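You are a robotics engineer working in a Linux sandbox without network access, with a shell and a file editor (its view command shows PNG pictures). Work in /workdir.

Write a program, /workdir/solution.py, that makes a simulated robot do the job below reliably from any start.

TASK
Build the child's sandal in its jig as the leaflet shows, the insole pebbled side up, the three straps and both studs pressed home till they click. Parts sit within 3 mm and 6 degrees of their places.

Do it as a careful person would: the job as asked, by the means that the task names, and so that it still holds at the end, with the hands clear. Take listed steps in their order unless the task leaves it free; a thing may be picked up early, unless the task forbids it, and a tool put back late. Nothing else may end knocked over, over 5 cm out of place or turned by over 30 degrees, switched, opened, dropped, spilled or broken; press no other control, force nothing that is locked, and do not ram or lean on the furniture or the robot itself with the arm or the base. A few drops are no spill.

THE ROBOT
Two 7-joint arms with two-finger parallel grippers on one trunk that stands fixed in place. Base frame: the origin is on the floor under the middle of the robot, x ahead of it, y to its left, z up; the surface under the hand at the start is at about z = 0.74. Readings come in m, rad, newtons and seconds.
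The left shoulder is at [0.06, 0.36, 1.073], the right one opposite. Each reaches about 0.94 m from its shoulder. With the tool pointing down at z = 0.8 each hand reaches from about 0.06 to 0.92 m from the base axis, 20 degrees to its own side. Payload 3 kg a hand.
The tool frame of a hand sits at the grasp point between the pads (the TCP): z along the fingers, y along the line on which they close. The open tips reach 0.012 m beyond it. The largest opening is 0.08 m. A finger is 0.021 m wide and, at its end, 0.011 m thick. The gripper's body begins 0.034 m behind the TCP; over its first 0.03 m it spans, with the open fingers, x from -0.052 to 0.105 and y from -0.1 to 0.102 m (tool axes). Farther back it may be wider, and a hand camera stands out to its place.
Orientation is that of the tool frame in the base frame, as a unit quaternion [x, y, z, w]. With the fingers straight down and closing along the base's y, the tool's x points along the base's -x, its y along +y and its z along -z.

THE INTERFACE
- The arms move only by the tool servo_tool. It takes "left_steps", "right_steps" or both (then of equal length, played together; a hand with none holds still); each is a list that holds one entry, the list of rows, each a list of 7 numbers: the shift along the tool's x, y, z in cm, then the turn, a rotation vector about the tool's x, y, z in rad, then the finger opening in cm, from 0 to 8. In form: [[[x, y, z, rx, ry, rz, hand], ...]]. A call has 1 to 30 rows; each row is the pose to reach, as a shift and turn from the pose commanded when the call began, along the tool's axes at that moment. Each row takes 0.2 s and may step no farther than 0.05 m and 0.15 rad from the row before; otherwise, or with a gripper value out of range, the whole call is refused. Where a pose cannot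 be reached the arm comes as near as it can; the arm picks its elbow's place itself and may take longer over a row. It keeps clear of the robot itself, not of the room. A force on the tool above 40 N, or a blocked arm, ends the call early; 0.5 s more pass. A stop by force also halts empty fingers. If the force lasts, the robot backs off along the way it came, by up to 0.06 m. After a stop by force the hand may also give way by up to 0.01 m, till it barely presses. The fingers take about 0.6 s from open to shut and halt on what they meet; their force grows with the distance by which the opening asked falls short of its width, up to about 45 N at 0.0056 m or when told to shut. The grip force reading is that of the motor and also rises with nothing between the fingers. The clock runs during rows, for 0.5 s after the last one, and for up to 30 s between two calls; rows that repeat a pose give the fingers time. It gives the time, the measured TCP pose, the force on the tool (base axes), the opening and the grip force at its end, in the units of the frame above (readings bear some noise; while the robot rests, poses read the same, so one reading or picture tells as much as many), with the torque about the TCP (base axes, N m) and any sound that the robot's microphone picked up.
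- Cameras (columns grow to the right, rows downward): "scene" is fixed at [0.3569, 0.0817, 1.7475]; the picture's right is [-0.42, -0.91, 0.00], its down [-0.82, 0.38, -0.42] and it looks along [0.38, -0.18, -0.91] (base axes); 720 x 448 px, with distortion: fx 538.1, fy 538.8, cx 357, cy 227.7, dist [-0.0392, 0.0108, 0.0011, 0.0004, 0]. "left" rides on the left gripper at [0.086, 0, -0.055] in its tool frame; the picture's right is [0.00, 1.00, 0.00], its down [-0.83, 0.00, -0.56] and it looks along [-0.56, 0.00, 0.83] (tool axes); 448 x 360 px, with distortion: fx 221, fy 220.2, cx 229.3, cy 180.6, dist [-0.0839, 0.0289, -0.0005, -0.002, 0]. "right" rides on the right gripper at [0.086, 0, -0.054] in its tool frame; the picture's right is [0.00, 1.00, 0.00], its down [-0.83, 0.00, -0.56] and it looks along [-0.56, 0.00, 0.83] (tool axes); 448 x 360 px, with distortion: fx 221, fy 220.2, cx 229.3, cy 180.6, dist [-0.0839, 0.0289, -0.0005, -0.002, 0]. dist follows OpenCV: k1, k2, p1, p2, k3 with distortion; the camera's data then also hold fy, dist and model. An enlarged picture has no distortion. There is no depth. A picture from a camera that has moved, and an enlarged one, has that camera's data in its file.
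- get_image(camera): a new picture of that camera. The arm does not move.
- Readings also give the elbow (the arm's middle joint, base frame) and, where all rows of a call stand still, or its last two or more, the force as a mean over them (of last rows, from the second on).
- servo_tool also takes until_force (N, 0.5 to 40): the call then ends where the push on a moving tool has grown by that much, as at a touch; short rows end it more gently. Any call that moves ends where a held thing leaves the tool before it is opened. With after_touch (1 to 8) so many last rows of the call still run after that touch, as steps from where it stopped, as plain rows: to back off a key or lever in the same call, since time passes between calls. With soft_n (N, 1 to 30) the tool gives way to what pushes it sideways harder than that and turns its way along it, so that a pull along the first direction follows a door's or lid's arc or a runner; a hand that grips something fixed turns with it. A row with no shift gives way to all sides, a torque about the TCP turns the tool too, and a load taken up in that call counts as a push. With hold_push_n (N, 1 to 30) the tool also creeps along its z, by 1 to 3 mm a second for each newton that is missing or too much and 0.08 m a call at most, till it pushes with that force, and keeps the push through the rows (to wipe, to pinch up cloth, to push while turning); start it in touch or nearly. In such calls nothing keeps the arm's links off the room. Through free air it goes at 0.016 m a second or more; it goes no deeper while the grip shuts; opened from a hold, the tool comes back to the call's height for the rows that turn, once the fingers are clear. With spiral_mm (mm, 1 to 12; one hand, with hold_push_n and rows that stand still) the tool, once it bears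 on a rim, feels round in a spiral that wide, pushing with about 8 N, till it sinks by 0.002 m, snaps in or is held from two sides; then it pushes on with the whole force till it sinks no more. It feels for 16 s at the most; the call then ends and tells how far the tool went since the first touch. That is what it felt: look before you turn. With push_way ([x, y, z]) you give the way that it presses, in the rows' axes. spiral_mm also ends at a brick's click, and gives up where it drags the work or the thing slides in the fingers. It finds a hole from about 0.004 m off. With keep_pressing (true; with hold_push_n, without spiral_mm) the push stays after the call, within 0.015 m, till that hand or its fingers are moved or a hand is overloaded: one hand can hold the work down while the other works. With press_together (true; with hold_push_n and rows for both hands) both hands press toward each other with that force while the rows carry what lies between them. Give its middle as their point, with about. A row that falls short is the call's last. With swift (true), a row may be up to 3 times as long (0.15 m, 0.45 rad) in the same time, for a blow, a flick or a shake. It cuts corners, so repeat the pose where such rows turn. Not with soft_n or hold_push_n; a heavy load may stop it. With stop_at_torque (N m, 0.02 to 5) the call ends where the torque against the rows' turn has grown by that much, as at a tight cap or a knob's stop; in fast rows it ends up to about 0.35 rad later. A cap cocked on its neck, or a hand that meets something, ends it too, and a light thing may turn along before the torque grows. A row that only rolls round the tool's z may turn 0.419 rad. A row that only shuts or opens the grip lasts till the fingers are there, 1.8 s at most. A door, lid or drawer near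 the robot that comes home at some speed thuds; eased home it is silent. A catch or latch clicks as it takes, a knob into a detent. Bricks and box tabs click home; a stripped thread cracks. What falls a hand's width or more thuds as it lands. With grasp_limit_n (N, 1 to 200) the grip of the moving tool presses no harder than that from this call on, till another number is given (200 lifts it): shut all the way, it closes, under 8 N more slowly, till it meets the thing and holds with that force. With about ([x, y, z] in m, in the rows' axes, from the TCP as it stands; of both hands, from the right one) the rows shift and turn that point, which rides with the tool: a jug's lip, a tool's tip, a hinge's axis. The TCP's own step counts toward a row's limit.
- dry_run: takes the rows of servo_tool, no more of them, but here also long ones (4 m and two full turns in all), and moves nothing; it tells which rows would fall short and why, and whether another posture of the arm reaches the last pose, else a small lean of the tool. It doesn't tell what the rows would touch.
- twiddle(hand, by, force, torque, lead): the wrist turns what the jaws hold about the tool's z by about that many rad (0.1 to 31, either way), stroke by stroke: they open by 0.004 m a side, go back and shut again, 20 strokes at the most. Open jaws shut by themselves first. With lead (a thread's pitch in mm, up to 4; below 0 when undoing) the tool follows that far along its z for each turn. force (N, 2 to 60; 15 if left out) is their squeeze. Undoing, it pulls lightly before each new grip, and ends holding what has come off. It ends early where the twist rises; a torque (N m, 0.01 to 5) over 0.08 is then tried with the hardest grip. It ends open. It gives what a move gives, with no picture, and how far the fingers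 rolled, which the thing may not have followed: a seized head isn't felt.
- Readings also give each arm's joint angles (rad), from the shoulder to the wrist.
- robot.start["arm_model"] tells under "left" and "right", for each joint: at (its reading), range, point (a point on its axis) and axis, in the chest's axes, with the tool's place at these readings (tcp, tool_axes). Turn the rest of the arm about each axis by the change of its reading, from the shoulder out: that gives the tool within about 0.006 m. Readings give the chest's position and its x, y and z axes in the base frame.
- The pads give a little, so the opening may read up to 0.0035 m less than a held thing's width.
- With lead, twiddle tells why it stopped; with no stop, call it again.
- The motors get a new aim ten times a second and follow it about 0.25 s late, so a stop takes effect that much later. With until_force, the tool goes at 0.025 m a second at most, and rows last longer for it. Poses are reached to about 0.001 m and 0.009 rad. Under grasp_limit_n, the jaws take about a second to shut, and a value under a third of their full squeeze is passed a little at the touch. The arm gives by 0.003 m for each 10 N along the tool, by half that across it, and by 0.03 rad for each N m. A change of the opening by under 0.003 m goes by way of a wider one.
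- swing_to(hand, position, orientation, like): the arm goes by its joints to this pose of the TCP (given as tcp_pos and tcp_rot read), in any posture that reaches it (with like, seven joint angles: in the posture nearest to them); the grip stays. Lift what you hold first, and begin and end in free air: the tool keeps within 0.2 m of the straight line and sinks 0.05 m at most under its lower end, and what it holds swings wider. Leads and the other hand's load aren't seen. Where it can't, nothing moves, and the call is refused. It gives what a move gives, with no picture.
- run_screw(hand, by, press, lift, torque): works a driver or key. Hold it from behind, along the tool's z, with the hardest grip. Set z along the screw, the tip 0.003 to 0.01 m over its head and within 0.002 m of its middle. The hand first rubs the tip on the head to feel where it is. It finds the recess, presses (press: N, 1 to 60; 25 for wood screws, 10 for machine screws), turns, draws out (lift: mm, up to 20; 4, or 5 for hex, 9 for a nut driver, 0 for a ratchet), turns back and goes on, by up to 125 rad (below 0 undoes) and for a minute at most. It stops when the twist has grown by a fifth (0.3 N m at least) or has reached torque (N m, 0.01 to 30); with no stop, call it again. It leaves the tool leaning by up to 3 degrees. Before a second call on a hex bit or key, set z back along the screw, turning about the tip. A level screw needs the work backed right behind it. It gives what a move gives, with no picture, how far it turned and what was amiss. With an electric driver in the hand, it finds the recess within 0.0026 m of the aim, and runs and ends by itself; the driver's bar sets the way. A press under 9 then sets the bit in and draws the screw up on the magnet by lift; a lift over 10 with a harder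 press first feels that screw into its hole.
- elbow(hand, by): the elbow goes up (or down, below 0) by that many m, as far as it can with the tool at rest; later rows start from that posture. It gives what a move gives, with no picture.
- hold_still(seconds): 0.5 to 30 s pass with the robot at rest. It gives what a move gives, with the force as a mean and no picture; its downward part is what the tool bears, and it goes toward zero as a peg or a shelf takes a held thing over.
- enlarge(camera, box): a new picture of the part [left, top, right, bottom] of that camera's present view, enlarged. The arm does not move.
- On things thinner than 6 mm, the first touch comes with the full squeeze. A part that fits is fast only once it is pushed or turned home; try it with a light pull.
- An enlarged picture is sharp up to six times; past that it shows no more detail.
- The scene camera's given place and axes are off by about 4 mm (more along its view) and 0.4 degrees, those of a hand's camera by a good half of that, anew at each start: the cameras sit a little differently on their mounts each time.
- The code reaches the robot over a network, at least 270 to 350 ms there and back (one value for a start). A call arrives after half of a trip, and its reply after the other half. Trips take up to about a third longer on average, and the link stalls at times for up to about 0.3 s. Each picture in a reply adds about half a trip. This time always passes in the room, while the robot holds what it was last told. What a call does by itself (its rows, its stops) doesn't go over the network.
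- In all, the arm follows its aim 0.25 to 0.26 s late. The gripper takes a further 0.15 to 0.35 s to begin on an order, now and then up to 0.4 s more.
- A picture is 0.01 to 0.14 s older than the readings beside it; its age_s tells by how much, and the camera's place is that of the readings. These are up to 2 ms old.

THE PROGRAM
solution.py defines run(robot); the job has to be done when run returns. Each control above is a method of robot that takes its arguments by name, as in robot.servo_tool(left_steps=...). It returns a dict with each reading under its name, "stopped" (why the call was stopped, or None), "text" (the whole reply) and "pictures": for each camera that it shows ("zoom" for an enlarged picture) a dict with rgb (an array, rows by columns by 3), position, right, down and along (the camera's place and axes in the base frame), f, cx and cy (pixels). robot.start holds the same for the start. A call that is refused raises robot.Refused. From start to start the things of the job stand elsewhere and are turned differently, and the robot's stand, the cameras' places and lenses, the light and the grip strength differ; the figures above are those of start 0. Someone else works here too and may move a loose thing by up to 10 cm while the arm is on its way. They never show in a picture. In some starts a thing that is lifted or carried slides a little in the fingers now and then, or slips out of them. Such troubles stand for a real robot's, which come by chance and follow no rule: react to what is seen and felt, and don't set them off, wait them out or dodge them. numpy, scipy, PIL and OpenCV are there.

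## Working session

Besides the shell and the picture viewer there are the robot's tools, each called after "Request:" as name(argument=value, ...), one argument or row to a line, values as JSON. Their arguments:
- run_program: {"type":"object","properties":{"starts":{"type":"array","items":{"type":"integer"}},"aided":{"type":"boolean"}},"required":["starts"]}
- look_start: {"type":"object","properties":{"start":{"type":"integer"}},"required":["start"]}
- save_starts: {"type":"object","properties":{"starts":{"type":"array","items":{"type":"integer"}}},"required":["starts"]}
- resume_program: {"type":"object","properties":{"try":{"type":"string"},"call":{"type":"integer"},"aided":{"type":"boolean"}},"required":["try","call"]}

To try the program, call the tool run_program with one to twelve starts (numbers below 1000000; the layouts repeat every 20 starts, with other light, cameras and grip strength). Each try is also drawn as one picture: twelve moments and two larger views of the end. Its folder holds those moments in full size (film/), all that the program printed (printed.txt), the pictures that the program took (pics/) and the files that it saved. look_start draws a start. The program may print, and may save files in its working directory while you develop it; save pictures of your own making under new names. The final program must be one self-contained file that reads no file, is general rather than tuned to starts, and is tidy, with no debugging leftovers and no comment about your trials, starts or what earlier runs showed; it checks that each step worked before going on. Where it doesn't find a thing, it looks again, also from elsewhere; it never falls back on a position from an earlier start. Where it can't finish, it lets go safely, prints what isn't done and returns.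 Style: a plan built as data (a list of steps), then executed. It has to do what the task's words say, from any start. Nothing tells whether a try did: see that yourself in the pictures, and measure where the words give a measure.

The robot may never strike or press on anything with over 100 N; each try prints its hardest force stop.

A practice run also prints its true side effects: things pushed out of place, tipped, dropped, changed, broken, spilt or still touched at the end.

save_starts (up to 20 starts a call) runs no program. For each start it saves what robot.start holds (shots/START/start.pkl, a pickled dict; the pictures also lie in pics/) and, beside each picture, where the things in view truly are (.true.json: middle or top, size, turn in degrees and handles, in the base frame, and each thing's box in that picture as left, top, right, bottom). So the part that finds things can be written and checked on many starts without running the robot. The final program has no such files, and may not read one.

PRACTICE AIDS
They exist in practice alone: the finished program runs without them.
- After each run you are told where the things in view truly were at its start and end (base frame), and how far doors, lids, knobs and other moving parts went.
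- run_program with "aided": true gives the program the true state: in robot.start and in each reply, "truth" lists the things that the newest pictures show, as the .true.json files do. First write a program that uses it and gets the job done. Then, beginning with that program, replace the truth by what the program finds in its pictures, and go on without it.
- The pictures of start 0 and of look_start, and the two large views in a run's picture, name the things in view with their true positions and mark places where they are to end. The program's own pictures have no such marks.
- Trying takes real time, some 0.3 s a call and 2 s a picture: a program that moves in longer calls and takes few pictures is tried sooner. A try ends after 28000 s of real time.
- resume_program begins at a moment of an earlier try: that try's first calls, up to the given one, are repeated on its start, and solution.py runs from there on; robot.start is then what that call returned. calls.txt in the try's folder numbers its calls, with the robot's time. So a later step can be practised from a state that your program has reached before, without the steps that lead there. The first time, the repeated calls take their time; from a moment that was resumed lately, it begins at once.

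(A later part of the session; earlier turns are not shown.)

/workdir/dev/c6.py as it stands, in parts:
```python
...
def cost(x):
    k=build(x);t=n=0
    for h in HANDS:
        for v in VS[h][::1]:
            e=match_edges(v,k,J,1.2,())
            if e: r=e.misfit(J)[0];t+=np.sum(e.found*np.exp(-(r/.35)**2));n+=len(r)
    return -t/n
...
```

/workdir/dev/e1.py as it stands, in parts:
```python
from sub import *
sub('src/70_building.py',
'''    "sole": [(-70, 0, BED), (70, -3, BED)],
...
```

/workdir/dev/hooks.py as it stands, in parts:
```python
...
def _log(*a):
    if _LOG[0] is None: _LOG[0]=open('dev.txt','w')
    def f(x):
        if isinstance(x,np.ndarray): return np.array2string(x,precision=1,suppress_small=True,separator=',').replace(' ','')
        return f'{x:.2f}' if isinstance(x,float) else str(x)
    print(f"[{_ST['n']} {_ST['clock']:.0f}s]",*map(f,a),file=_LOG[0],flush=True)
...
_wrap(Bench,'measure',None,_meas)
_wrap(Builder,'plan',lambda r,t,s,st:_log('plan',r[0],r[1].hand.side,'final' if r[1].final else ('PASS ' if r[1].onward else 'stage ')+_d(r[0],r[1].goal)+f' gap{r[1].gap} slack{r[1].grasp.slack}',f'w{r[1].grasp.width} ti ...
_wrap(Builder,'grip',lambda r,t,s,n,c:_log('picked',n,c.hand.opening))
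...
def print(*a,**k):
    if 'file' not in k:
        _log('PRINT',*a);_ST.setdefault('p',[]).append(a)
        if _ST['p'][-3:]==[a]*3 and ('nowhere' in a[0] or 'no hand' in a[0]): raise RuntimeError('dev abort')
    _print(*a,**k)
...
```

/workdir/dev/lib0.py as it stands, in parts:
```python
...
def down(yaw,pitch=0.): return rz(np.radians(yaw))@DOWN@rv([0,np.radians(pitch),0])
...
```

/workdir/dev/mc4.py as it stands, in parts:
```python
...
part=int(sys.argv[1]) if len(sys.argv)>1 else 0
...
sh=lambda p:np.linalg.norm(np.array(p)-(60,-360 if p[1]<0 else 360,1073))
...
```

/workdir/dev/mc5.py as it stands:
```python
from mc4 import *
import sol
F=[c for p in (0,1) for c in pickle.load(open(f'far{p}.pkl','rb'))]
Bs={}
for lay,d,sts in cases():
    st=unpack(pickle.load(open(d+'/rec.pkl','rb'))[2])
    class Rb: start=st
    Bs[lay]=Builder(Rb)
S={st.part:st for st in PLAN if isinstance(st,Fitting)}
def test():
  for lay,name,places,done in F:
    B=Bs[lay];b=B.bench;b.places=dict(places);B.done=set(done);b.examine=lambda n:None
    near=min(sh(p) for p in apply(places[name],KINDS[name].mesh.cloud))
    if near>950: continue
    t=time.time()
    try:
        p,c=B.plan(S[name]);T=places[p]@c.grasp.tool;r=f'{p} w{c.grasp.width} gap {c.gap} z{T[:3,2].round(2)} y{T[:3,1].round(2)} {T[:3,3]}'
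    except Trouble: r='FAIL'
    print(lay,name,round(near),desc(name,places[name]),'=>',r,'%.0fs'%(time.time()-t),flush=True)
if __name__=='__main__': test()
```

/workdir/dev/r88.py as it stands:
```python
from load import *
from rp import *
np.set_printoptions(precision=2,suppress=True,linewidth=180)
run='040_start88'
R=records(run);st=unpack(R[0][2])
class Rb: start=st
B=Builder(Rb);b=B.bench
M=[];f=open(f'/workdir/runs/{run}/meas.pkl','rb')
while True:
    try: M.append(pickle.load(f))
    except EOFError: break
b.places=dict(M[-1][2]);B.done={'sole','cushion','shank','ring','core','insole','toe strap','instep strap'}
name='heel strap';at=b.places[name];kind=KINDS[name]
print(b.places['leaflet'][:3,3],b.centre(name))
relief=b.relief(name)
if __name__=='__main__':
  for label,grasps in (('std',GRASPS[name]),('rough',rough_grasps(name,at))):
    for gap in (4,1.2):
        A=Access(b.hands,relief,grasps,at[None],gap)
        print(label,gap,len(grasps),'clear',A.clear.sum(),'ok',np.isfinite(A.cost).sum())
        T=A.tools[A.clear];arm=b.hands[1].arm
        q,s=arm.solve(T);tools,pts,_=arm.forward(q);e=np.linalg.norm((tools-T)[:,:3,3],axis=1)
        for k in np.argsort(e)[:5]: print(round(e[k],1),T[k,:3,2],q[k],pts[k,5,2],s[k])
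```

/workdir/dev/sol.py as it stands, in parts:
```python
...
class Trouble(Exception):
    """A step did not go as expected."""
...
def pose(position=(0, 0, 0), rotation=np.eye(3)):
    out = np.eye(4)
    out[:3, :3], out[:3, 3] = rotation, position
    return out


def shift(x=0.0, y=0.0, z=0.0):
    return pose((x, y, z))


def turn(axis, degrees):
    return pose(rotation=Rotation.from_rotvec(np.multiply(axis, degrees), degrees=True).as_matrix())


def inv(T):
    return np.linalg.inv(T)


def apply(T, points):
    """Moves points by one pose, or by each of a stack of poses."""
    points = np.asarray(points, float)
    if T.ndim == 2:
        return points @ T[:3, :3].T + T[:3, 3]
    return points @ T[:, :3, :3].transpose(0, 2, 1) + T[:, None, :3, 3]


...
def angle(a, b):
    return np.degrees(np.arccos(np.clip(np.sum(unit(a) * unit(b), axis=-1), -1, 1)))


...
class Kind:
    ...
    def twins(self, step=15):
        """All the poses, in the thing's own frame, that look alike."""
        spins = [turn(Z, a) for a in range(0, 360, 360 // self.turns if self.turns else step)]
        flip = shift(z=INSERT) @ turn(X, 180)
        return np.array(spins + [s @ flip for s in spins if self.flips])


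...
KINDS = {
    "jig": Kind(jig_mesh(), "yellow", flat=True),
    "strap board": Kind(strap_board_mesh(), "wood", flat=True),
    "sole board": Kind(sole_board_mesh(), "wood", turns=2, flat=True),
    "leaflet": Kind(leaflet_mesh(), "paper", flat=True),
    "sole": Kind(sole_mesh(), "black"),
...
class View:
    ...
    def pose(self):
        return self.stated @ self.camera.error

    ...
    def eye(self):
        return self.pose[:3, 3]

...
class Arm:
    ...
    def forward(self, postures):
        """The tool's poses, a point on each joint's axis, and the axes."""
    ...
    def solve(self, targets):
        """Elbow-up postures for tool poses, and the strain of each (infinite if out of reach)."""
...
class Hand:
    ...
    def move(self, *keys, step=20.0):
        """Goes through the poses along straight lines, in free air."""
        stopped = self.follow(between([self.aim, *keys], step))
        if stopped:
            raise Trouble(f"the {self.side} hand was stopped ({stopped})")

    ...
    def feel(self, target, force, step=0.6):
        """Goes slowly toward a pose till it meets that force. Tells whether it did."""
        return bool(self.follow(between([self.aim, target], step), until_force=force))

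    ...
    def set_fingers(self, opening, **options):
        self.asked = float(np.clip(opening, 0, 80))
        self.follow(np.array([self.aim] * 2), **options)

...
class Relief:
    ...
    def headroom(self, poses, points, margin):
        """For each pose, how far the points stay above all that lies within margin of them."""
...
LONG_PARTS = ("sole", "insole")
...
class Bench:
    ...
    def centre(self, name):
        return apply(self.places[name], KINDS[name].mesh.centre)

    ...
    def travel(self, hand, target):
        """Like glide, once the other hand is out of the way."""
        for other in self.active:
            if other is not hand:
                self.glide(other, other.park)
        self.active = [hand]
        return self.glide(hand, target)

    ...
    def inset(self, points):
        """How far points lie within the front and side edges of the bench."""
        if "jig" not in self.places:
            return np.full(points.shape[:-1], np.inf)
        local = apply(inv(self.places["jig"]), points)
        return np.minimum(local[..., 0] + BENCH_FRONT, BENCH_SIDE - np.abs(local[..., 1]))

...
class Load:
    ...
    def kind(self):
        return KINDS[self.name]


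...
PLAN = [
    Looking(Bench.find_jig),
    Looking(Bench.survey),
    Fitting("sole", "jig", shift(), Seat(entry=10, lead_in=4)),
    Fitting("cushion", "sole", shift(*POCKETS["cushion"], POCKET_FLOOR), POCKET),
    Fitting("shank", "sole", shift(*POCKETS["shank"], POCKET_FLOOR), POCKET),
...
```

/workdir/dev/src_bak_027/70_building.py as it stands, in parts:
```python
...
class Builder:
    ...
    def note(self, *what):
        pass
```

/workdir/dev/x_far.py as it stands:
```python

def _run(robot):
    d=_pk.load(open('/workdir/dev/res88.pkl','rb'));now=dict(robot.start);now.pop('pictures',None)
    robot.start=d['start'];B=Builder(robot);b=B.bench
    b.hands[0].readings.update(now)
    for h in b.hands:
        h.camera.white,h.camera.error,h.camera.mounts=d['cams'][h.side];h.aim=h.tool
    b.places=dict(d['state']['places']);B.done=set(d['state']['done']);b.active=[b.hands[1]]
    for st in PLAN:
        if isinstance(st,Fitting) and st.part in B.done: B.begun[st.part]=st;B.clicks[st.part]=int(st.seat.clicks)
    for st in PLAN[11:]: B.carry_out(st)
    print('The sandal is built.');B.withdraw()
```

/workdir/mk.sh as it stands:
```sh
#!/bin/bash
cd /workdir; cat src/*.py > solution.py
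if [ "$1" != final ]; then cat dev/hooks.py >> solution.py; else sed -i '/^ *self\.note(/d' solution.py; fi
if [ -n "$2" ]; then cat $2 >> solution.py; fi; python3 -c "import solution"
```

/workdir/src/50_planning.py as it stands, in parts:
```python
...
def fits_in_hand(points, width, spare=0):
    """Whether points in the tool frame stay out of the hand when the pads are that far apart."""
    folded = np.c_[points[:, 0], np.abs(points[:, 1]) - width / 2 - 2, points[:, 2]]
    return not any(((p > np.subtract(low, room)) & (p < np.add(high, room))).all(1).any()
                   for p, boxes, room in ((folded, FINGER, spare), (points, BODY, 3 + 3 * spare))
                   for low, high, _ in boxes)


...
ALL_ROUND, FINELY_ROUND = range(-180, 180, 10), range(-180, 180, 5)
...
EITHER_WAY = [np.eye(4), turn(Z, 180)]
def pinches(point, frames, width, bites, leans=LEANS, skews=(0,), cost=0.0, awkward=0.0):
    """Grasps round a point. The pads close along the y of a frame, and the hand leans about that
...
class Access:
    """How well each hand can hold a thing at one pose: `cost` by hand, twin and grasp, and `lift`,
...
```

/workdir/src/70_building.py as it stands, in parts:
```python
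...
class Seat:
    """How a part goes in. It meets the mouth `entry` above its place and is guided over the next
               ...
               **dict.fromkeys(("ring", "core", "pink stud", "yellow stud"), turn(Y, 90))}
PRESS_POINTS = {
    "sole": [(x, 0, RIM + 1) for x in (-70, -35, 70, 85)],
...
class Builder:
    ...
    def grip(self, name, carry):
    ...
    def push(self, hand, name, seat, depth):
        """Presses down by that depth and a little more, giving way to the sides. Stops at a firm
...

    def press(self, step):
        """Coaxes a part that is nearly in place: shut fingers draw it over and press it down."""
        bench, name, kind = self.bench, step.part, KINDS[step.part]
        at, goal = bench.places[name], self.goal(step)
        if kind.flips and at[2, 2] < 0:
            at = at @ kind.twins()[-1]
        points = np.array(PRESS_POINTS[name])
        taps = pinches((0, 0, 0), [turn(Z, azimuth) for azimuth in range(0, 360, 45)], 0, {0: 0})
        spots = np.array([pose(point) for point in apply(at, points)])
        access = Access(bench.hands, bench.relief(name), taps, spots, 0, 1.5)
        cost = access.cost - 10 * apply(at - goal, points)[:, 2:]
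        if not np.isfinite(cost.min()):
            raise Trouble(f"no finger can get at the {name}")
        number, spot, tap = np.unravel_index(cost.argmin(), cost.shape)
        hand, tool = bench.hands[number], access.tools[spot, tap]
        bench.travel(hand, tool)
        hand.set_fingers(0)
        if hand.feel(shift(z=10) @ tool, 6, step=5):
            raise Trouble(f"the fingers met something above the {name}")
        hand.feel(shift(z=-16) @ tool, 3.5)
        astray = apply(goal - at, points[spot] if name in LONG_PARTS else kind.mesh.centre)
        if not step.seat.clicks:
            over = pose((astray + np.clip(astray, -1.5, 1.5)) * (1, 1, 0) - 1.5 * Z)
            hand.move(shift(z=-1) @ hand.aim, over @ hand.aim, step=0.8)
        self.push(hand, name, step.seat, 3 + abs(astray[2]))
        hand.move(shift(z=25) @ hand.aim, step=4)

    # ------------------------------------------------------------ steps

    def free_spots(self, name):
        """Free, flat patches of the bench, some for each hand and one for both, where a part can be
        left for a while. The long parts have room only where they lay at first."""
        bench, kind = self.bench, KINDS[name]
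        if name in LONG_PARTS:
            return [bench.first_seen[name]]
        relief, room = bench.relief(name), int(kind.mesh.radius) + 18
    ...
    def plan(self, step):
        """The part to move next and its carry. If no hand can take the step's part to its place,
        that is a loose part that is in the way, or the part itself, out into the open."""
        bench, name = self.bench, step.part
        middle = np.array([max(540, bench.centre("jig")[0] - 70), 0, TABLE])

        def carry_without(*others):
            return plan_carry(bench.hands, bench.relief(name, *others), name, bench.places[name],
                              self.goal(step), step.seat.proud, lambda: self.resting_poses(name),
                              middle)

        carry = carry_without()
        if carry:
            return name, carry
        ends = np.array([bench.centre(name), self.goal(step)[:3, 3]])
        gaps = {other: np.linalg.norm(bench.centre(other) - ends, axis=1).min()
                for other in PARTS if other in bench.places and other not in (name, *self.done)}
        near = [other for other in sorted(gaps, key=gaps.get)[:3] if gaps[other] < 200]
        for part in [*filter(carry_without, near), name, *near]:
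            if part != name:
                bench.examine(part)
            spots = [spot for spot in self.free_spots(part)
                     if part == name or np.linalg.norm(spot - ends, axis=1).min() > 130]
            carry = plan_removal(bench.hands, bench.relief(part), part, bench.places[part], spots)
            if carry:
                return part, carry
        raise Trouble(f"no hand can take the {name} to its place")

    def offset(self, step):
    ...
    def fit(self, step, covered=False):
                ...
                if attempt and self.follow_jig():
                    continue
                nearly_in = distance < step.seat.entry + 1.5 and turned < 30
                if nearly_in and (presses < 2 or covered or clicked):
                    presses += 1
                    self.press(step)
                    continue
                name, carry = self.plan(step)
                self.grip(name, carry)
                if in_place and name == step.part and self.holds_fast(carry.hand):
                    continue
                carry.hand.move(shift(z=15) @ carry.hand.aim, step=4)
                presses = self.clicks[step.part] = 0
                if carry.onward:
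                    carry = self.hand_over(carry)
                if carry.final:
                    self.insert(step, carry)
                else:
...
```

```bash
cd /workdir/dev; export OMP_NUM_THREADS=1 OPENBLAS_NUM_THREADS=1; cp src_bak_039/50_planning.py ../src/50_planning.py; grep -n "def heel" -A22 ../src/20_shapes.py; cat > r88b.py <<'E'
from r88 import *
S={st.part:st for st in PLAN if isinstance(st,Fitting)}
b.examine=lambda n:None
for z in (24,12,4,0,-4):
  for x in (0,):
    for bite in (9,5,2,0):
        gs=[g for y in (31,-31) for g in pinches((x,y,z),EITHER_WAY,3.8,{bite:0},ALL_ROUND)]
        gs=[g for g in gs if fits_in_hand(apply(inv(g.tool),kind.mesh.cloud),g.width)]
        A=Access(b.hands,relief,gs,at[None],4.0)
        ok=np.isfinite(A.cost[1,0]);print(z,bite,len(gs),'clear',A.clear.sum(),'ok',ok.sum(),np.round(angle(A.tools[0,ok,:3,2],-Z)),'maxtilt',np.round(angle(A.tools[A.clear][:,:3,2],-Z).max(initial=0)),apply(at,[(x,31,z),(x,-31,z)]).round().ravel())
E
python3 r88b.py
```

```text
181:def heel_mesh():
182-    a, half = np.linspace(0, np.pi, 19), HALF_SPAN["heel strap"]
183-    outer, inner = band(np.c_[-10.2 - 36.5 * np.sin(a), half * np.cos(a)], 3.8)
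184-    loops = [[(*o, z), (*o, z - 16.1), (*i, z - 16.1), (*i, z)]
185-             for o, i, z in zip(outer, inner, 36.4 + 10.3 * np.sin(a))]
186-    legs = [prism(oblong(20.4, 3.8) + (0, y), 0, 36.4) for y in (half, -half)]
187-    return Mesh([(loops, False), *legs, *tabs("heel strap")])
188-
189-
190-def stud_mesh(r):
191-    return Mesh([lathe([(0.1, 7.5), (3.2, 7.5), (3.2, 1.2), (4.4, 0), (r, 0), (r, 8.6),
192-                        (0.85 * r, 10.4), (0.55 * r, 12.2), (0.1, 13)])])
193-
194-
195-def strap_board_mesh():
196-    holders = [prism(oblong(28, 20) + (x, 50 + side * HALF_SPAN[name]), 0, 14)
197-               for name, x in (("heel strap", -60), ("instep strap", 30), ("toe strap", 112))
198-               for side in (1, -1)]
199-    pegs = [prism(circle(r, 8) + (118, y), 0, h) for y in (-36, -93) for r, h in ((7, 8), (3, 15))]
200-    stands = [prism(oblong(a, b) + at, 0, h) for a, b, at, h in (
201-        (5, 14, (-105, 50), 44), (24, 24, (-105, -90), 7.5), (11, 11, (-115, -30), 7.5),
202-        (48, 9, (-25, -90), 7.5), (22, 38, (52, -85), 7.5))]
203-    return Mesh([prism(oblong(300, 250), -BOARD, 0)], holders + pegs + stands)
[754.95   2.62 740.  ] [ 953.95 -314.07  752.09]
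24 9 64 clear 24 ok 0 [] maxtilt 56.0 [ 934. -339.  771.  958. -282.  770.]
24 5 72 clear 24 ok 0 [] maxtilt 56.0 [ 934. -339.  771.  958. -282.  770.]
24 2 84 clear 26 ok 0 [] maxtilt 56.0 [ 934. -339.  771.  958. -282.  770.]
24 0 88 clear 26 ok 0 [] maxtilt 56.0 [ 934. -339.  771.  958. -282.  770.]
12 9 88 clear 6 ok 0 [] maxtilt 6.0 [ 926. -336.  762.  950. -279.  762.]
12 5 108 clear 20 ok 0 [] maxtilt 46.0 [ 926. -336.  762.  950. -279.  762.]
12 2 110 clear 21 ok 0 [] maxtilt 56.0 [ 926. -336.  762.  950. -279.  762.]
12 0 112 clear 22 ok 0 [] maxtilt 56.0 [ 926. -336.  762.  950. -279.  762.]
4 9 84 clear 0 ok 0 [] maxtilt 0.0 [ 921. -334.  757.  944. -277.  756.]
4 5 88 clear 2 ok 0 [] maxtilt 4.0 [ 921. -334.  757.  944. -277.  756.]
4 2 92 clear 6 ok 0 [] maxtilt 6.0 [ 921. -334.  757.  944. -277.  756.]
4 0 108 clear 16 ok 0 [] maxtilt 36.0 [ 921. -334.  757.  944. -277.  756.]
0 9 82 clear 0 ok 0 [] maxtilt 0.0 [ 918. -333.  754.  942. -276.  753.]
0 5 88 clear 0 ok 0 [] maxtilt 0.0 [ 918. -333.  754.  942. -276.  753.]
0 2 92 clear 2 ok 0 [] maxtilt 4.0 [ 918. -333.  754.  942. -276.  753.]
0 0 94 clear 4 ok 0 [] maxtilt 6.0 [ 918. -333.  754.  942. -276.  753.]
-4 9 82 clear 0 ok 0 [] maxtilt 0.0 [ 916. -332.  751.  939. -275.  751.]
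-4 5 88 clear 0 ok 0 [] maxtilt 0.0 [ 916. -332.  751.  939. -275.  751.]
-4 2 88 clear 0 ok 0 [] maxtilt 0.0 [ 916. -332.  751.  939. -275.  751.]
-4 0 92 clear 2 ok 0 [] maxtilt 4.0 [ 916. -332.  751.  939. -275.  751.]
```

```bash
cd /workdir/dev; export OMP_NUM_THREADS=1 OPENBLAS_NUM_THREADS=1; cat > r88c.py <<'E'
from r88 import *
arm=b.hands[1].arm
for z,bite in ((24,9),(24,2),(12,5),(12,2),(4,0)):
    gs=[g for y in (31,) for g in pinches((0,y,z),EITHER_WAY,3.8,{bite:0},ALL_ROUND)]
    gs=[g for g in gs if fits_in_hand(apply(inv(g.tool),kind.mesh.cloud),g.width)]
    A=Access(b.hands,relief,gs,at[None],4.0);T=A.tools[0]
    keep=(T[:,0,2]>.3)&(T[:,2,2]<-.45)&(T[:,0,0]<0);T=T[keep]
    q,s=arm.solve(T);tools,pts,_=arm.forward(q);e=np.linalg.norm((tools-T)[:,:3,3],axis=1)
    for k in range(len(T)): print(z,bite,A.clear[0][keep][k],'lift',A.lift[0][keep][k].round(1),T[k,:3,3].round(),T[k,:3,2],'err',round(e[k],1),q[k],pts[k,5,2].round(),s[k])
E
python3 r88c.py
```

```text
[754.95   2.62 740.  ] [ 953.95 -314.07  752.09]
24 9 False lift 215.1 [ 931. -338.  771.] [ 0.75 -0.31 -0.58] err 0.1 [ 0.07  1.37 -0.15  0.82 -1.29  0.27  1.65] 898.0 1.5697418850421738
24 9 False lift 198.0 [ 932. -339.  773.] [ 0.65 -0.27 -0.71] err 0.0 [ 0.05  1.37 -0.07  0.84 -0.84  0.33  1.16] 897.0 1.324388526092684
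24 9 False lift 162.7 [ 934. -339.  774.] [ 0.52 -0.22 -0.82] err 0.0 [ 0.05  1.42 -0.02  0.7  -0.46  0.52  0.78] 910.0 3.02992456392634
24 9 False lift 114.7 [ 937. -340.  775.] [ 0.38 -0.16 -0.91] err 139.8 [ 0.05  1.52 -0.03  0.68 -0.22  0.8   0.56] 849.0 inf
24 2 False lift 218.1 [ 926. -336.  775.] [ 0.75 -0.31 -0.58] err 0.1 [ 0.08  1.33 -0.15  0.89 -1.35  0.26  1.71] 906.0 1.084656379356879
24 2 False lift 193.0 [ 928. -337.  778.] [ 0.65 -0.27 -0.71] err 0.0 [ 0.05  1.32 -0.07  0.9  -0.88  0.31  1.21] 904.0 0.7339136635582684
24 2 False lift 167.0 [ 931. -338.  780.] [ 0.52 -0.22 -0.82] err 0.0 [ 0.05  1.36 -0.03  0.79 -0.49  0.49  0.81] 917.0 1.7715431008763813
24 2 False lift 119.3 [ 934. -339.  782.] [ 0.38 -0.16 -0.91] err 160.5 [ 0.05  1.53 -0.02  0.68 -0.22  0.82  0.56] 840.0 inf
12 5 False lift 235.3 [ 920. -334.  764.] [ 0.75 -0.31 -0.58] err 0.1 [ 0.09  1.33 -0.16  0.9  -1.39  0.26  1.77] 900.0 1.1440117626322972
12 5 False lift 212.3 [ 922. -334.  767.] [ 0.65 -0.27 -0.71] err 0.0 [ 0.06  1.32 -0.08  0.92 -0.92  0.3   1.26] 897.0 0.5894707685497996
12 5 False lift 187.9 [ 924. -335.  769.] [ 0.52 -0.22 -0.82] err 0.0 [ 0.05  1.35 -0.03  0.84 -0.52  0.45  0.85] 908.0 1.2502837565476839
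12 5 False lift 152.6 [ 927. -337.  770.] [ 0.38 -0.16 -0.91] err 85.5 [ 0.06  1.48 -0.02  0.68 -0.24  0.76  0.59] 877.0 inf
12 2 False lift 233.6 [ 918. -333.  766.] [ 0.75 -0.31 -0.58] err 0.1 [ 0.09  1.32 -0.16  0.92 -1.41  0.26  1.79] 903.0 1.041967489963206
12 2 False lift 210.1 [ 920. -334.  769.] [ 0.65 -0.27 -0.71] err 0.0 [ 0.06  1.31 -0.08  0.95 -0.93  0.29  1.27] 900.0 0.435518700681679
12 2 False lift 185.4 [ 923. -335.  772.] [ 0.52 -0.22 -0.82] err 0.0 [ 0.05  1.33 -0.03  0.87 -0.52  0.45  0.86] 910.0 0.9785195349164677
12 2 False lift 149.9 [ 926. -336.  773.] [ 0.38 -0.16 -0.91] err 62.4 [ 0.06  1.45 -0.02  0.68 -0.24  0.74  0.59] 894.0 inf
4 0 False lift 238.0 [ 911. -330.  762.] [ 0.75 -0.31 -0.58] err 0.1 [ 0.1   1.3  -0.17  0.96 -1.46  0.26  1.86] 903.0 1.0689253223161375
4 0 False lift 223.0 [ 913. -331.  765.] [ 0.65 -0.27 -0.71] err 0.0 [ 0.06  1.29 -0.09  0.99 -0.98  0.28  1.33] 899.0 0.23543888322563306
4 0 False lift 199.4 [ 917. -332.  768.] [ 0.52 -0.22 -0.82] err 0.0 [ 0.05  1.3  -0.03  0.93 -0.56  0.42  0.89] 908.0 0.5308175648129053
4 0 False lift 164.7 [ 920. -334.  769.] [ 0.38 -0.16 -0.91] err 19.3 [ 0.06  1.42 -0.01  0.68 -0.26  0.71  0.61] 917.0 inf
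```

```bash
cd /workdir; export OMP_NUM_THREADS=1 OPENBLAS_NUM_THREADS=1; python3 - <<'E'
p='src/70_building.py';s=open(p).read()
old=s[s.index('    def press(self, step):'):s.index('    # ------------------------------------------------------------ steps')]
new='''    def touch(self, name, points, costs, relief):
        """Sets shut fingers on the best of some points of a part. Gives the hand and the point's
        number."""
        bench = self.bench
        access = Access(bench.hands, relief, TAPS, np.array([pose(at) for at in points]), 0, 1.5)
        cost = access.cost + costs[:, None]
        if not np.isfinite(cost.min()):
            raise Trouble(f"no finger can get at the {name}")
        number, spot, tap = np.unravel_index(cost.argmin(), cost.shape)
        hand, tool = bench.hands[number], access.tools[spot, tap]
        bench.travel(hand, tool)
        hand.set_fingers(0)
        if hand.feel(shift(z=10) @ tool, 6, step=5):
            raise Trouble(f"the fingers met something above the {name}")
        hand.feel(shift(z=-16) @ tool, 3.5)
        return hand, spot

    def press(self, step):
        """Coaxes a part that is nearly in place: shut fingers draw it over and press it down."""
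        bench, name, kind = self.bench, step.part, KINDS[step.part]
        at, goal = bench.places[name], self.goal(step)
        if kind.flips and at[2, 2] < 0:
            at = at @ kind.twins()[-1]
        points = np.array(PRESS_POINTS[name])
        costs = 10 * apply(goal - at, points)[:, 2]
        hand, spot = self.touch(name, apply(at, points), costs, bench.relief(name))
        astray = apply(goal - at, points[spot] if name in LONG_PARTS else kind.mesh.centre)
        if not step.seat.clicks:
            over = pose((astray + np.clip(astray, -1.5, 1.5)) * (1, 1, 0) - 1.5 * Z)
            hand.move(shift(z=-1) @ hand.aim, over @ hand.aim, step=0.8)
        self.push(hand, name, step.seat, 3 + abs(astray[2]))
        hand.move(shift(z=25) @ hand.aim, step=4)

    def drag(self, name):
        """Draws a part that no grasp can get at toward the robot, with a fingertip on top of it."""
        bench, cloud = self.bench, apply(self.bench.places[name], KINDS[name].mesh.cloud)
        way = np.array([shift(x=-by) for by in range(0, 51, 5)])
        blocked = bench.relief(name).headroom(way, cloud, 0).min() < -3
        if blocked or bench.inset(apply(way[-1], cloud)).min() < 20:
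            raise Trouble(f"no hand can take the {name} to its place")
        relief = bench.relief()
        tops = np.array([point for point in cloud if relief.headroom(way[:1], [point], 2) > -1][:50])
        costs = np.linalg.norm(tops - cloud.mean(0), axis=1) / 15
        hand, _ = self.touch(name, tops, costs, relief)
        start = hand.tool
        self.push(hand, name, Seat(0), 0)
        hand.feel(way[-1] @ hand.aim, 12, step=2)
        self.note("drag", (hand.tool - start)[:3, 3], hand.force)
        bench.places[name] = pose((hand.tool - start)[:3, 3] * (1, 1, 0)) @ bench.places[name]
        hand.move(shift(z=25) @ hand.aim, step=4)

'''
s=s.replace(old,new)
s=s.replace('''PRESS_POINTS = {''','''TAPS = pinches((0, 0, 0), [turn(Z, azimuth) for azimuth in range(0, 360, 45)], 0, {0: 0})
PRESS_POINTS = {''')
s=s.replace('''                return part, carry
        raise Trouble(f"no hand can take the {name} to its place")
''','''                return part, carry
        return name, None
''')
s=s.replace('''        that is a loose part that is in the way, or the part itself, out into the open."""''','''        that is a loose part that is in the way, or the part itself, out into the open. The carry
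        is None if that can't be done either."""''')
s=s.replace('''                self.grip(name, carry)
''','''                if not carry:
                    self.drag(name)
                    continue
                self.grip(name, carry)
''')
open(p,'w').write(s)
p='dev/hooks.py';s=open(p).read()
s=s.replace("angle((r[1].goal@r[1].grasp.tool)[:3,2],-Z):.0f}',t))","angle((r[1].goal@r[1].grasp.tool)[:3,2],-Z):.0f}',t) if r[1] else _log('plan NONE',t))")
open(p,'w').write(s)
E
cd dev; cat > mc6.py <<'E'
from mc5 import *
class Stop(Exception): pass
def trav(hand,tool): raise Stop(f'{hand.side} z{tool[:3,2].round(2)} y{tool[:3,1].round(2)} {tool[:3,3]}')
for lay,name,places,done in F:
    B=Bs[lay];b=B.bench;b.places=dict(places);B.done=set(done);b.travel=trav
    near=min(sh(p) for p in apply(places[name],KINDS[name].mesh.cloud));t=time.time()
    try: B.drag(name)
    except (Stop,Trouble) as e: print(lay,name,round(near),b.centre(name),e,'%.1fs'%(time.time()-t))
E
python3 mc6.py; cd ..; ./mk.sh dev dev/x_far.py
```

```text
8 heel strap 905 [ 955.  -309.9  751.4] no finger can get at the heel strap 0.2s
8 heel strap 883 [ 925.2 -263.2  751.4] no finger can get at the heel strap 0.2s
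4 toe strap 947 [ 997.4 -312.7  762.9] no finger can get at the toe strap 0.2s
4 toe strap 915 [ 951.7 -240.8  762.9] no finger can get at the toe strap 0.2s
0 pink stud 1000 [1013.3 -296.4  746.7] no finger can get at the pink stud 0.4s
0 pink stud 961 [ 966.1 -242.3  746.7] no hand can take the pink stud to its place 0.0s
0 pink stud 953 [ 957.2 -240.2  746.7] no hand can take the pink stud to its place 0.0s
0 pink stud 955 [ 967.4 -331.8  746.7] no hand can take the pink stud to its place 0.0s
16 pink stud 957 [ 957.  -209.4  746. ] no finger can get at the pink stud 0.3s
16 pink stud 952 [ 942.5 -162.1  746. ] no finger can get at the pink stud 0.3s
16 pink stud 945 [ 951.3 -257.2  746. ] no finger can get at the pink stud 0.4s
5 toe strap 890 [ 914.9 -161.8  762.2] no finger can get at the toe strap 0.2s
3 instep strap 903 [ 941.7 -272.8  770.1] right z[ 0.5  0.5 -0.8] y[-0.7  0.7  0. ] [ 926.9 -281.3  810.8] 0.2s
1 yellow stud 940 [ 952.4 -330.3  746.2] no finger can get at the yellow stud 0.3s
17 toe strap 948 [ 997.1 -282.6  762.8] no finger can get at the toe strap 0.2s
15 heel strap 903 [ 941.3 -284.8  751.5] no finger can get at the heel strap 0.1s
```

Request:
resume_program(
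  try="041_start88",
  call=529,
  aided=true,
)

```text
start 88: the program ran to its end; ended at 1891 s after 384 calls; force stops 0; side effects: none; picture: runs/042_start88/film.png
truly, at the start (base frame, m): sandal jig middle [0.565, -0.035, 0.751], turned -90.0 degrees; sandal sole middle [0.565, 0.124, 0.769], turned -90.0 degrees; heel ring middle [0.46, -0.345, 0.76], turned -90.0 degrees; heel core middle [0.45, -0.285, 0.76], turned -90.0 degrees; shank middle [0.54, -0.345, 0.76], turned -90.0 degrees; ball cushion middle [0.617, -0.34, 0.76], turned -90.0 degrees; sandal insole middle [0.565, 0.249, 0.762], turned -90.0 degrees; toe strap middle [0.535, -0.434, 0.766], turned 77.0 degrees; instep strap middle [0.593, -0.276, 0.782], turned -3.0 degrees; heel strap middle [0.877, -0.306, 0.752], turned 55.0 degrees; pink stud middle [0.635, -0.399, 0.746], turned -171.0 degrees; yellow stud middle [0.473, -0.418, 0.746], turned -104.0 degrees; strap board middle [0.565, -0.255, 0.766], turned -90.0 degrees; yellow duster middle [0.551, -0.624, 0.754]; sole board middle [0.565, 0.185, 0.749], turned -90.0 degrees; green buffing cloth middle [0.715, -0.632, 0.762]
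truly, at the end (base frame, m): sandal jig middle [0.565, -0.035, 0.751], turned -90.0 degrees; sandal sole middle [0.565, -0.036, 0.763], turned -90.0 degrees; sandal insole middle [0.566, -0.036, 0.772], turned -90.0 degrees; toe strap middle [0.619, -0.036, 0.788], turned 90.0 degrees; instep strap middle [0.579, -0.033, 0.796], turned -90.0 degrees; heel strap middle [0.954, -0.313, 0.752], turned 74.0 degrees; pink stud middle [0.635, -0.399, 0.746], turned -171.0 degrees; yellow stud middle [0.473, -0.418, 0.746], turned -104.0 degrees; strap board middle [0.565, -0.255, 0.766], turned -90.0 degrees; yellow duster middle [0.551, -0.624, 0.754]; yellow-banded insole pair middle [0.444, 0.57, 0.749], turned -177.0 degrees; green-banded insole pair middle [0.538, 0.57, 0.749], turned 178.0 degrees; green buffing cloth middle [0.715, -0.632, 0.762]; orange-banded insole pair middle [0.632, 0.57, 0.749], turned -178.0 degrees; sample box right inner wall middle [0.539, 0.753, 0.741], turned to 0.0 degrees (shut 90.0, open 0.0); sample box right wall top middle [0.539, 0.792, 0.741], turned to 0.0 degrees (shut 90.0, open 0.0)
truly, parts that move: sample box right inner wall turns from 90 (shut) to 0 (open) degrees: 0 at the start, 0 to 0 on the way, 0 at the end; sample box right wall top turns from 90 (shut) to 0 (open) degrees: 0 at the start, 0 to 0 on the way, 0 at the end; sample box right front ear turns from 90 (shut) to 0 (open) degrees: -0 at the start, -0 to -0 on the way, -0 at the end; sample box right outer wall turns from 90 (shut) to 0 (open) degrees: -0 at the start, -0 to -0 on the way, -0 at the end
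heel strap: no finger can get at the heel strap; looking again.
heel strap: no finger can get at the heel strap; looking again.
heel strap: no finger can get at the heel strap; looking again.
heel strap: no finger can get at the heel strap; looking again.
heel strap: no finger can get at the heel strap; looking again.
heel strap: no finger can get at the heel strap; looking again.
heel strap: no finger can get at the heel strap; looking again.
Starting the step over, because the heel strap would not go in.
heel strap: no finger can get at the heel strap; looking again.
heel strap: no finger can get at the heel strap; looking again.
heel strap: no finger can get at the heel strap; looking again.
heel strap: no finger can get at the heel strap; looking again.
heel strap: no finger can get at the heel strap; looking again.
heel strap: no finger can get at the heel strap; looking again.
heel strap: no finger can get at the heel strap; looking again.
Starting the step over, because the heel strap would not go in.
heel strap: no finger can get at the heel strap; looking again.
heel strap: no finger can get at the heel strap; looking again.
heel strap: no finger can get at the heel strap; looking again.
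heel strap: no finger can get at the heel strap; looking again.
heel strap: no finger can get at the heel strap; looking again.
heel strap: no finger can get at the heel strap; looking again.
heel strap: no finger can get at the heel strap; looking again.
```

```bash
cd /workdir/dev; export OMP_NUM_THREADS=1 OPENBLAS_NUM_THREADS=1; cat > r88d.py <<'E'
from r88 import *
cloud=apply(at,kind.mesh.cloud);relief=b.relief();print(len(cloud))
tops=np.array([p for p in cloud if relief.headroom(np.eye(4)[None],[p],2)>-1][:50]);print(tops.round()[:12],len(tops))
A=Access(b.hands,relief,TAPS,np.array([pose(p) for p in tops]),0,1.5)
print(A.clear.sum(),np.isfinite(A.cost).sum())
arm=b.hands[1].arm
for k,g in enumerate(TAPS):
    z=g.tool[:3,2]
    if z[0]>.45 and g.tool[0,0]<0:
        T=A.tools[:,k];q,s=arm.solve(T);print(z,g.tool[:3,1],'lift',A.lift[:,k].min().round(1),'reach',np.isfinite(s).sum())
E
python3 r88d.py
```

```text
[754.95   2.62 740.  ] [ 953.95 -314.07  752.09]
2500
[[ 983. -338.  756.]
 [ 936. -341.  786.]
 [ 989. -330.  754.]
 [ 991. -324.  754.]
 [ 990. -329.  754.]
 [ 936. -342.  786.]
 [ 990. -329.  754.]
 [ 991. -327.  754.]
 [ 987. -335.  755.]
 [ 987. -334.  755.]
 [ 991. -323.  754.]] 11
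18 0
[ 0.77  0.   -0.64] [0. 1. 0.] lift 4.2 reach 0
[ 0.64  0.   -0.77] [0. 1. 0.] lift 3.6 reach 2
[ 0.5   0.   -0.87] [0. 1. 0.] lift 3.0 reach 2
[ 0.54  0.54 -0.64] [-0.71  0.71  0.  ] lift 4.2 reach 2
[ 0.45  0.45 -0.77] [-0.71  0.71  0.  ] lift 3.6 reach 0
[ 0.54 -0.54 -0.64] [0.71 0.71 0.  ] lift 4.2 reach 1
[ 0.45 -0.45 -0.77] [0.71 0.71 0.  ] lift 3.6 reach 0
```

```bash
cd /workdir; export OMP_NUM_THREADS=1 OPENBLAS_NUM_THREADS=1; python3 - <<'E'
p='src/70_building.py';s=open(p).read()
s=s.replace('''    def touch(self, name, points, costs, relief):
        """Sets shut fingers on the best of some points of a part. Gives the hand and the point's
        number."""
        bench = self.bench
        access = Access(bench.hands, relief, TAPS, np.array([pose(at) for at in points]), 0, 1.5)
''','''    def touch(self, name, points, costs):
        """Sets shut fingers on the best of some points of a part. Gives the hand and that point's
        number."""
        bench, spots = self.bench, np.array([pose(point) for point in points])
        access = Access(bench.hands, bench.relief(name), TAPS, spots, 0, 1.5)
''')
s=s.replace('''        bench, name, kind = self.bench, step.part, KINDS[step.part]
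        at, goal = bench.places[name], self.goal(step)
        if kind.flips''','''        name, kind = step.part, KINDS[step.part]
        at, goal = self.bench.places[name], self.goal(step)
        if kind.flips''')
s=s.replace('''        costs = 10 * apply(goal - at, points)[:, 2]
        hand, spot = self.touch(name, apply(at, points), costs, bench.relief(name))
''','''        hand, spot = self.touch(name, apply(at, points), 10 * apply(goal - at, points)[:, 2])
''')
s=s.replace('''        relief = bench.relief()
        tops = np.array([point for point in cloud if relief.headroom(way[:1], [point], 2) > -1][:50])
        costs = np.linalg.norm(tops - cloud.mean(0), axis=1) / 15
        hand, _ = self.touch(name, tops, costs, relief)
''','''        tops = cloud[cloud[:, 2] > cloud[:, 2].max() - 3][:40]
        hand, _ = self.touch(name, tops, np.linalg.norm(tops - cloud.mean(0), axis=1) / 15)
''')
open(p,'w').write(s)
E
cd dev; python3 mc6.py; cat >> r88d.py <<'E'
class Stop(Exception): pass
def trav(hand,tool): raise Stop(f'{hand.side} z{tool[:3,2].round(2)} y{tool[:3,1].round(2)} {tool[:3,3]}')
b.travel=trav;B.drag(name)
E
python3 r88d.py 2>&1 | tail -1
```

```text
8 heel strap 905 [ 955.  -309.9  751.4] right z[ 0.5  0.  -0.9] y[0. 1. 0.] [ 926.9 -328.7  795.1] 0.8s
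8 heel strap 883 [ 925.2 -263.2  751.4] right z[ 0.3  0.3 -0.9] y[-0.7  0.7  0. ] [ 904.4 -290.2  795.1] 0.3s
4 toe strap 947 [ 997.4 -312.7  762.9] no finger can get at the toe strap 1.3s
4 toe strap 915 [ 951.7 -240.8  762.9] right z[ 0.5  0.5 -0.6] y[ 0.7 -0.7  0. ] [ 934.1 -245.9  794.6] 0.5s
0 pink stud 1000 [1013.3 -296.4  746.7] no finger can get at the pink stud 0.9s
0 pink stud 961 [ 966.1 -242.3  746.7] no hand can take the pink stud to its place 0.0s
0 pink stud 953 [ 957.2 -240.2  746.7] no hand can take the pink stud to its place 0.0s
0 pink stud 955 [ 967.4 -331.8  746.7] no hand can take the pink stud to its place 0.0s
16 pink stud 957 [ 957.  -209.4  746. ] no finger can get at the pink stud 0.6s
16 pink stud 952 [ 942.5 -162.1  746. ] no finger can get at the pink stud 0.5s
16 pink stud 945 [ 951.3 -257.2  746. ] no finger can get at the pink stud 1.0s
5 toe strap 890 [ 914.9 -161.8  762.2] no finger can get at the toe strap 0.5s
3 instep strap 903 [ 941.7 -272.8  770.1] right z[ 0.5 -0.  -0.9] y[-0. -1.  0.] [ 927.8 -278.3  811.4] 0.8s
1 yellow stud 940 [ 952.4 -330.3  746.2] no finger can get at the yellow stud 0.7s
17 toe strap 948 [ 997.1 -282.6  762.8] no finger can get at the toe strap 1.1s
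15 heel strap 903 [ 941.3 -284.8  751.5] right z[ 0.5 -0.  -0.9] y[-0. -1.  0.] [ 921.7 -310.8  795.4] 0.7s
Stop: right z[ 0.5   0.   -0.87] y[0. 1. 0.] [ 931.01 -338.12  796.02]
```

```bash
cd /workdir; sed -i "s/('nowhere' in a\[0\] or 'no hand' in a\[0\])/('nowhere' in a[0] or 'no hand' in a[0] or 'no finger' in a[0])/" dev/hooks.py; ./mk.sh dev dev/x_far.py
```

```text
(no output)
```

Request:
resume_program(
  try="041_start88",
  call=529,
  aided=true,
)

```text
start 88: the program ran to its end; ended at 2461 s after 573 calls; force stops 0; side effects: none; picture: runs/043_start88/film.png
truly, at the start (base frame, m): sandal jig middle [0.565, -0.035, 0.751], turned -90.0 degrees; sandal sole middle [0.565, 0.124, 0.769], turned -90.0 degrees; heel ring middle [0.46, -0.345, 0.76], turned -90.0 degrees; heel core middle [0.45, -0.285, 0.76], turned -90.0 degrees; shank middle [0.54, -0.345, 0.76], turned -90.0 degrees; ball cushion middle [0.617, -0.34, 0.76], turned -90.0 degrees; sandal insole middle [0.565, 0.249, 0.762], turned -90.0 degrees; toe strap middle [0.535, -0.434, 0.766], turned 77.0 degrees; instep strap middle [0.593, -0.276, 0.782], turned -3.0 degrees; heel strap middle [0.877, -0.306, 0.752], turned 55.0 degrees; pink stud middle [0.635, -0.399, 0.746], turned -171.0 degrees; yellow stud middle [0.473, -0.418, 0.746], turned -104.0 degrees; strap board middle [0.565, -0.255, 0.766], turned -90.0 degrees; yellow duster middle [0.551, -0.624, 0.754]; sole board middle [0.565, 0.185, 0.749], turned -90.0 degrees; green buffing cloth middle [0.715, -0.632, 0.762]
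truly, at the end (base frame, m): sandal jig middle [0.565, -0.035, 0.751], turned -90.0 degrees; sandal sole middle [0.565, -0.036, 0.763], turned -90.0 degrees; sandal insole middle [0.566, -0.036, 0.772], turned -90.0 degrees; toe strap middle [0.619, -0.036, 0.788], turned 90.0 degrees; instep strap middle [0.579, -0.033, 0.796], turned -90.0 degrees; heel strap middle [0.961, -0.308, 0.752], turned 77.0 degrees; yellow-banded insole pair middle [0.444, 0.57, 0.749], turned -177.0 degrees; green-banded insole pair middle [0.538, 0.57, 0.749], turned 178.0 degrees; sandal leaflet middle [0.851, 0.001, 0.873], turned -91.0 degrees; strap board middle [0.565, -0.255, 0.766], turned -90.0 degrees; green buffing cloth middle [0.715, -0.632, 0.762]; orange-banded insole pair middle [0.632, 0.57, 0.749], turned -178.0 degrees; sample box right inner wall middle [0.539, 0.753, 0.741], turned to 0.0 degrees (shut 90.0, open 0.0); sample box right wall top middle [0.539, 0.792, 0.741], turned to 0.0 degrees (shut 90.0, open 0.0); sample label middle [0.733, 0.555, 0.815], turned -90.0 degrees; sample box right front ear middle [0.448, 0.847, 0.741], turned to -0.0 degrees (shut 90.0, open 0.0)
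truly, parts that move: sample box right inner wall turns from 90 (shut) to 0 (open) degrees: 0 at the start, 0 to 0 on the way, 0 at the end; sample box right wall top turns from 90 (shut) to 0 (open) degrees: 0 at the start, 0 to 0 on the way, 0 at the end; sample box right front ear turns from 90 (shut) to 0 (open) degrees: -0 at the start, -0 to -0 on the way, -0 at the end
heel strap: the fingers did not close on the heel strap; looking again.
Starting the step over, because the heel strap would not go in.
Starting the step over, because the heel strap would not go in.
```

```bash
cd /workdir; cut -c1-170 runs/043_start88/dev.txt | head -50
```

```text
[4 996s] measure heel strap True (928.4,-305.9,779.7) y-16.9 t46.7 [0.62, 0.57] 2.52
[4 996s] plan heel strap right PASS (540.0,-0.0,850.0) y35.7 t35.9 gap4.0 slack0.0 w16.1 tilt 50/54 1.65
[16 1030s] PRINT heel strap: the fingers did not close on the heel strap; looking again.
[23 1042s] measure pink stud True (635.0,-398.5,747.6) y-37.0 t0.0 [0.77, 0.76] 0.71
[27 1050s] measure yellow stud True (472.7,-417.8,747.6) y24.4 t0.4 [0.85, 0.89] 0.71
[31 1059s] measure heel strap True (953.8,-313.5,752.1) y163.2 t45.7 [0.75, 0.8] 2.93
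[37 1073s] measure sole True (564.6,-35.9,762.9) y0.1 t0.0 [0.67, 0.64] 4.50
[37 1073s] plan NONE 2.50
[45 1108s] felt 3.50 at [0.2,-0.5,17.] [-0.7,0.5,0.5]
[46 1109s] push 0.60 [0.4,0.3,0.2] [10.,-10.,-30.] 0
[47 1111s] push 0.50 [0.,-0.6,3.] [20.,-20.,-20.] 0
[48 1112s] push 0.40 [-0.1,-1.7,3.6] [-40.,50.,-10.] 0
[49 1113s] push 0.00 [0.3,-0.7,3.9] [10.,-20.,-20.] 0
[50 1114s] push -0.10 [-2.2,-2.1,5.6] [-80.,20.,10.] 0
[51 1120s] drag [-50.9,0.,-3.7] [-0.8,-0.6,-0.4]
[60 1137s] measure heel strap True (954.2,-312.8,751.8) y163.9 t45.4 [0.83, 0.84] 2.29
[66 1150s] measure sole True (564.7,-35.7,762.3) y0.2 t0.3 [0.72, 0.71] 1.04
[66 1150s] plan NONE 2.37
[73 1179s] felt 3.50 at [0.3,-0.4,16.9] [-0.7,-0.9,0.4]
[74 1180s] push 0.50 [0.2,0.,2.2] [-40.,10.,-40.] 0
[75 1182s] push -0.50 [-0.3,-1.1,1.8] [0.,-60.,-20.] 0
[76 1188s] drag [-49.7,0.5,-2.4] [-0.9,1.5,0.6]
[86 1206s] measure heel strap True (954.8,-312.3,751.9) y163.9 t45.3 [0.81, 0.83] 3.31
[92 1220s] measure sole True (564.7,-35.7,762.3) y0.1 t0.3 [0.71, 0.72] 1.00
[92 1220s] plan NONE 2.38
[99 1249s] felt 3.50 at [-0.,-0.9,17.1] [0.4,-0.1,0.6]
[100 1250s] push 0.50 [-0.3,-0.2,2.7] [-20.,-40.,10.] 0
[101 1251s] push 0.10 [-1.,-1.1,3.6] [0.,-30.,-10.] 0
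[102 1252s] push 0.00 [-1.2,-1.9,6.] [0.,-50.,30.] 0
[103 1254s] push -0.60 [-0.3,-1.9,4.] [-20.,30.,-30.] 0
[104 1260s] drag [-50.3,0.9,-2.9] [0.7,-0.2,0.4]
[113 1277s] measure heel strap True (955.1,-312.0,751.8) y163.9 t45.4 [0.84, 0.85] 2.87
[119 1290s] measure sole True (564.8,-35.8,762.6) y0.2 t0.4 [0.72, 0.73] 0.83
[119 1290s] plan NONE 1.80
[126 1319s] felt 3.50 at [-0.1,-0.5,16.8] [-0.8,0.,1.]
[127 1320s] push -0.10 [-0.6,-0.5,0.3] [10.,0.,0.] 0
[128 1326s] drag [-49.8,0.3,-0.7] [-0.3,0.9,1.]
[138 1344s] measure heel strap True (955.2,-312.1,751.7) y164.0 t45.4 [0.83, 0.85] 3.26
[144 1358s] measure sole True (564.8,-35.8,762.8) y0.2 t0.4 [0.73, 0.73] 1.06
[144 1358s] plan NONE 2.11
[151 1386s] felt 3.50 at [0.4,-0.7,17.3] [0.2,-0.1,-0.3]
[152 1388s] push 0.50 [1.,-2.6,1.3] [-10.,-30.,-10.] 0
[153 1389s] push 0.20 [0.4,-0.7,3.3] [-10.,-40.,0.] 0
[154 1390s] push 0.20 [-0.8,-0.6,4.] [10.,0.,10.] 0
[155 1391s] push -0.40 [-0.2,-0.8,4.1] [0.,-30.,0.] 0
[156 1397s] drag [-50.3,-0.6,-3.6] [0.2,-0.3,-0.2]
[166 1415s] measure heel strap True (955.3,-311.5,751.8) y164.1 t45.4 [0.81, 0.84] 3.72
[172 1429s] measure sole True (564.7,-35.9,762.4) y0.2 t0.3 [0.73, 0.72] 1.13
[172 1429s] plan NONE 2.70
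[179 1460s] felt 3.50 at [-0.4,-1.,16.] [-0.4,0.2,0.7]
```

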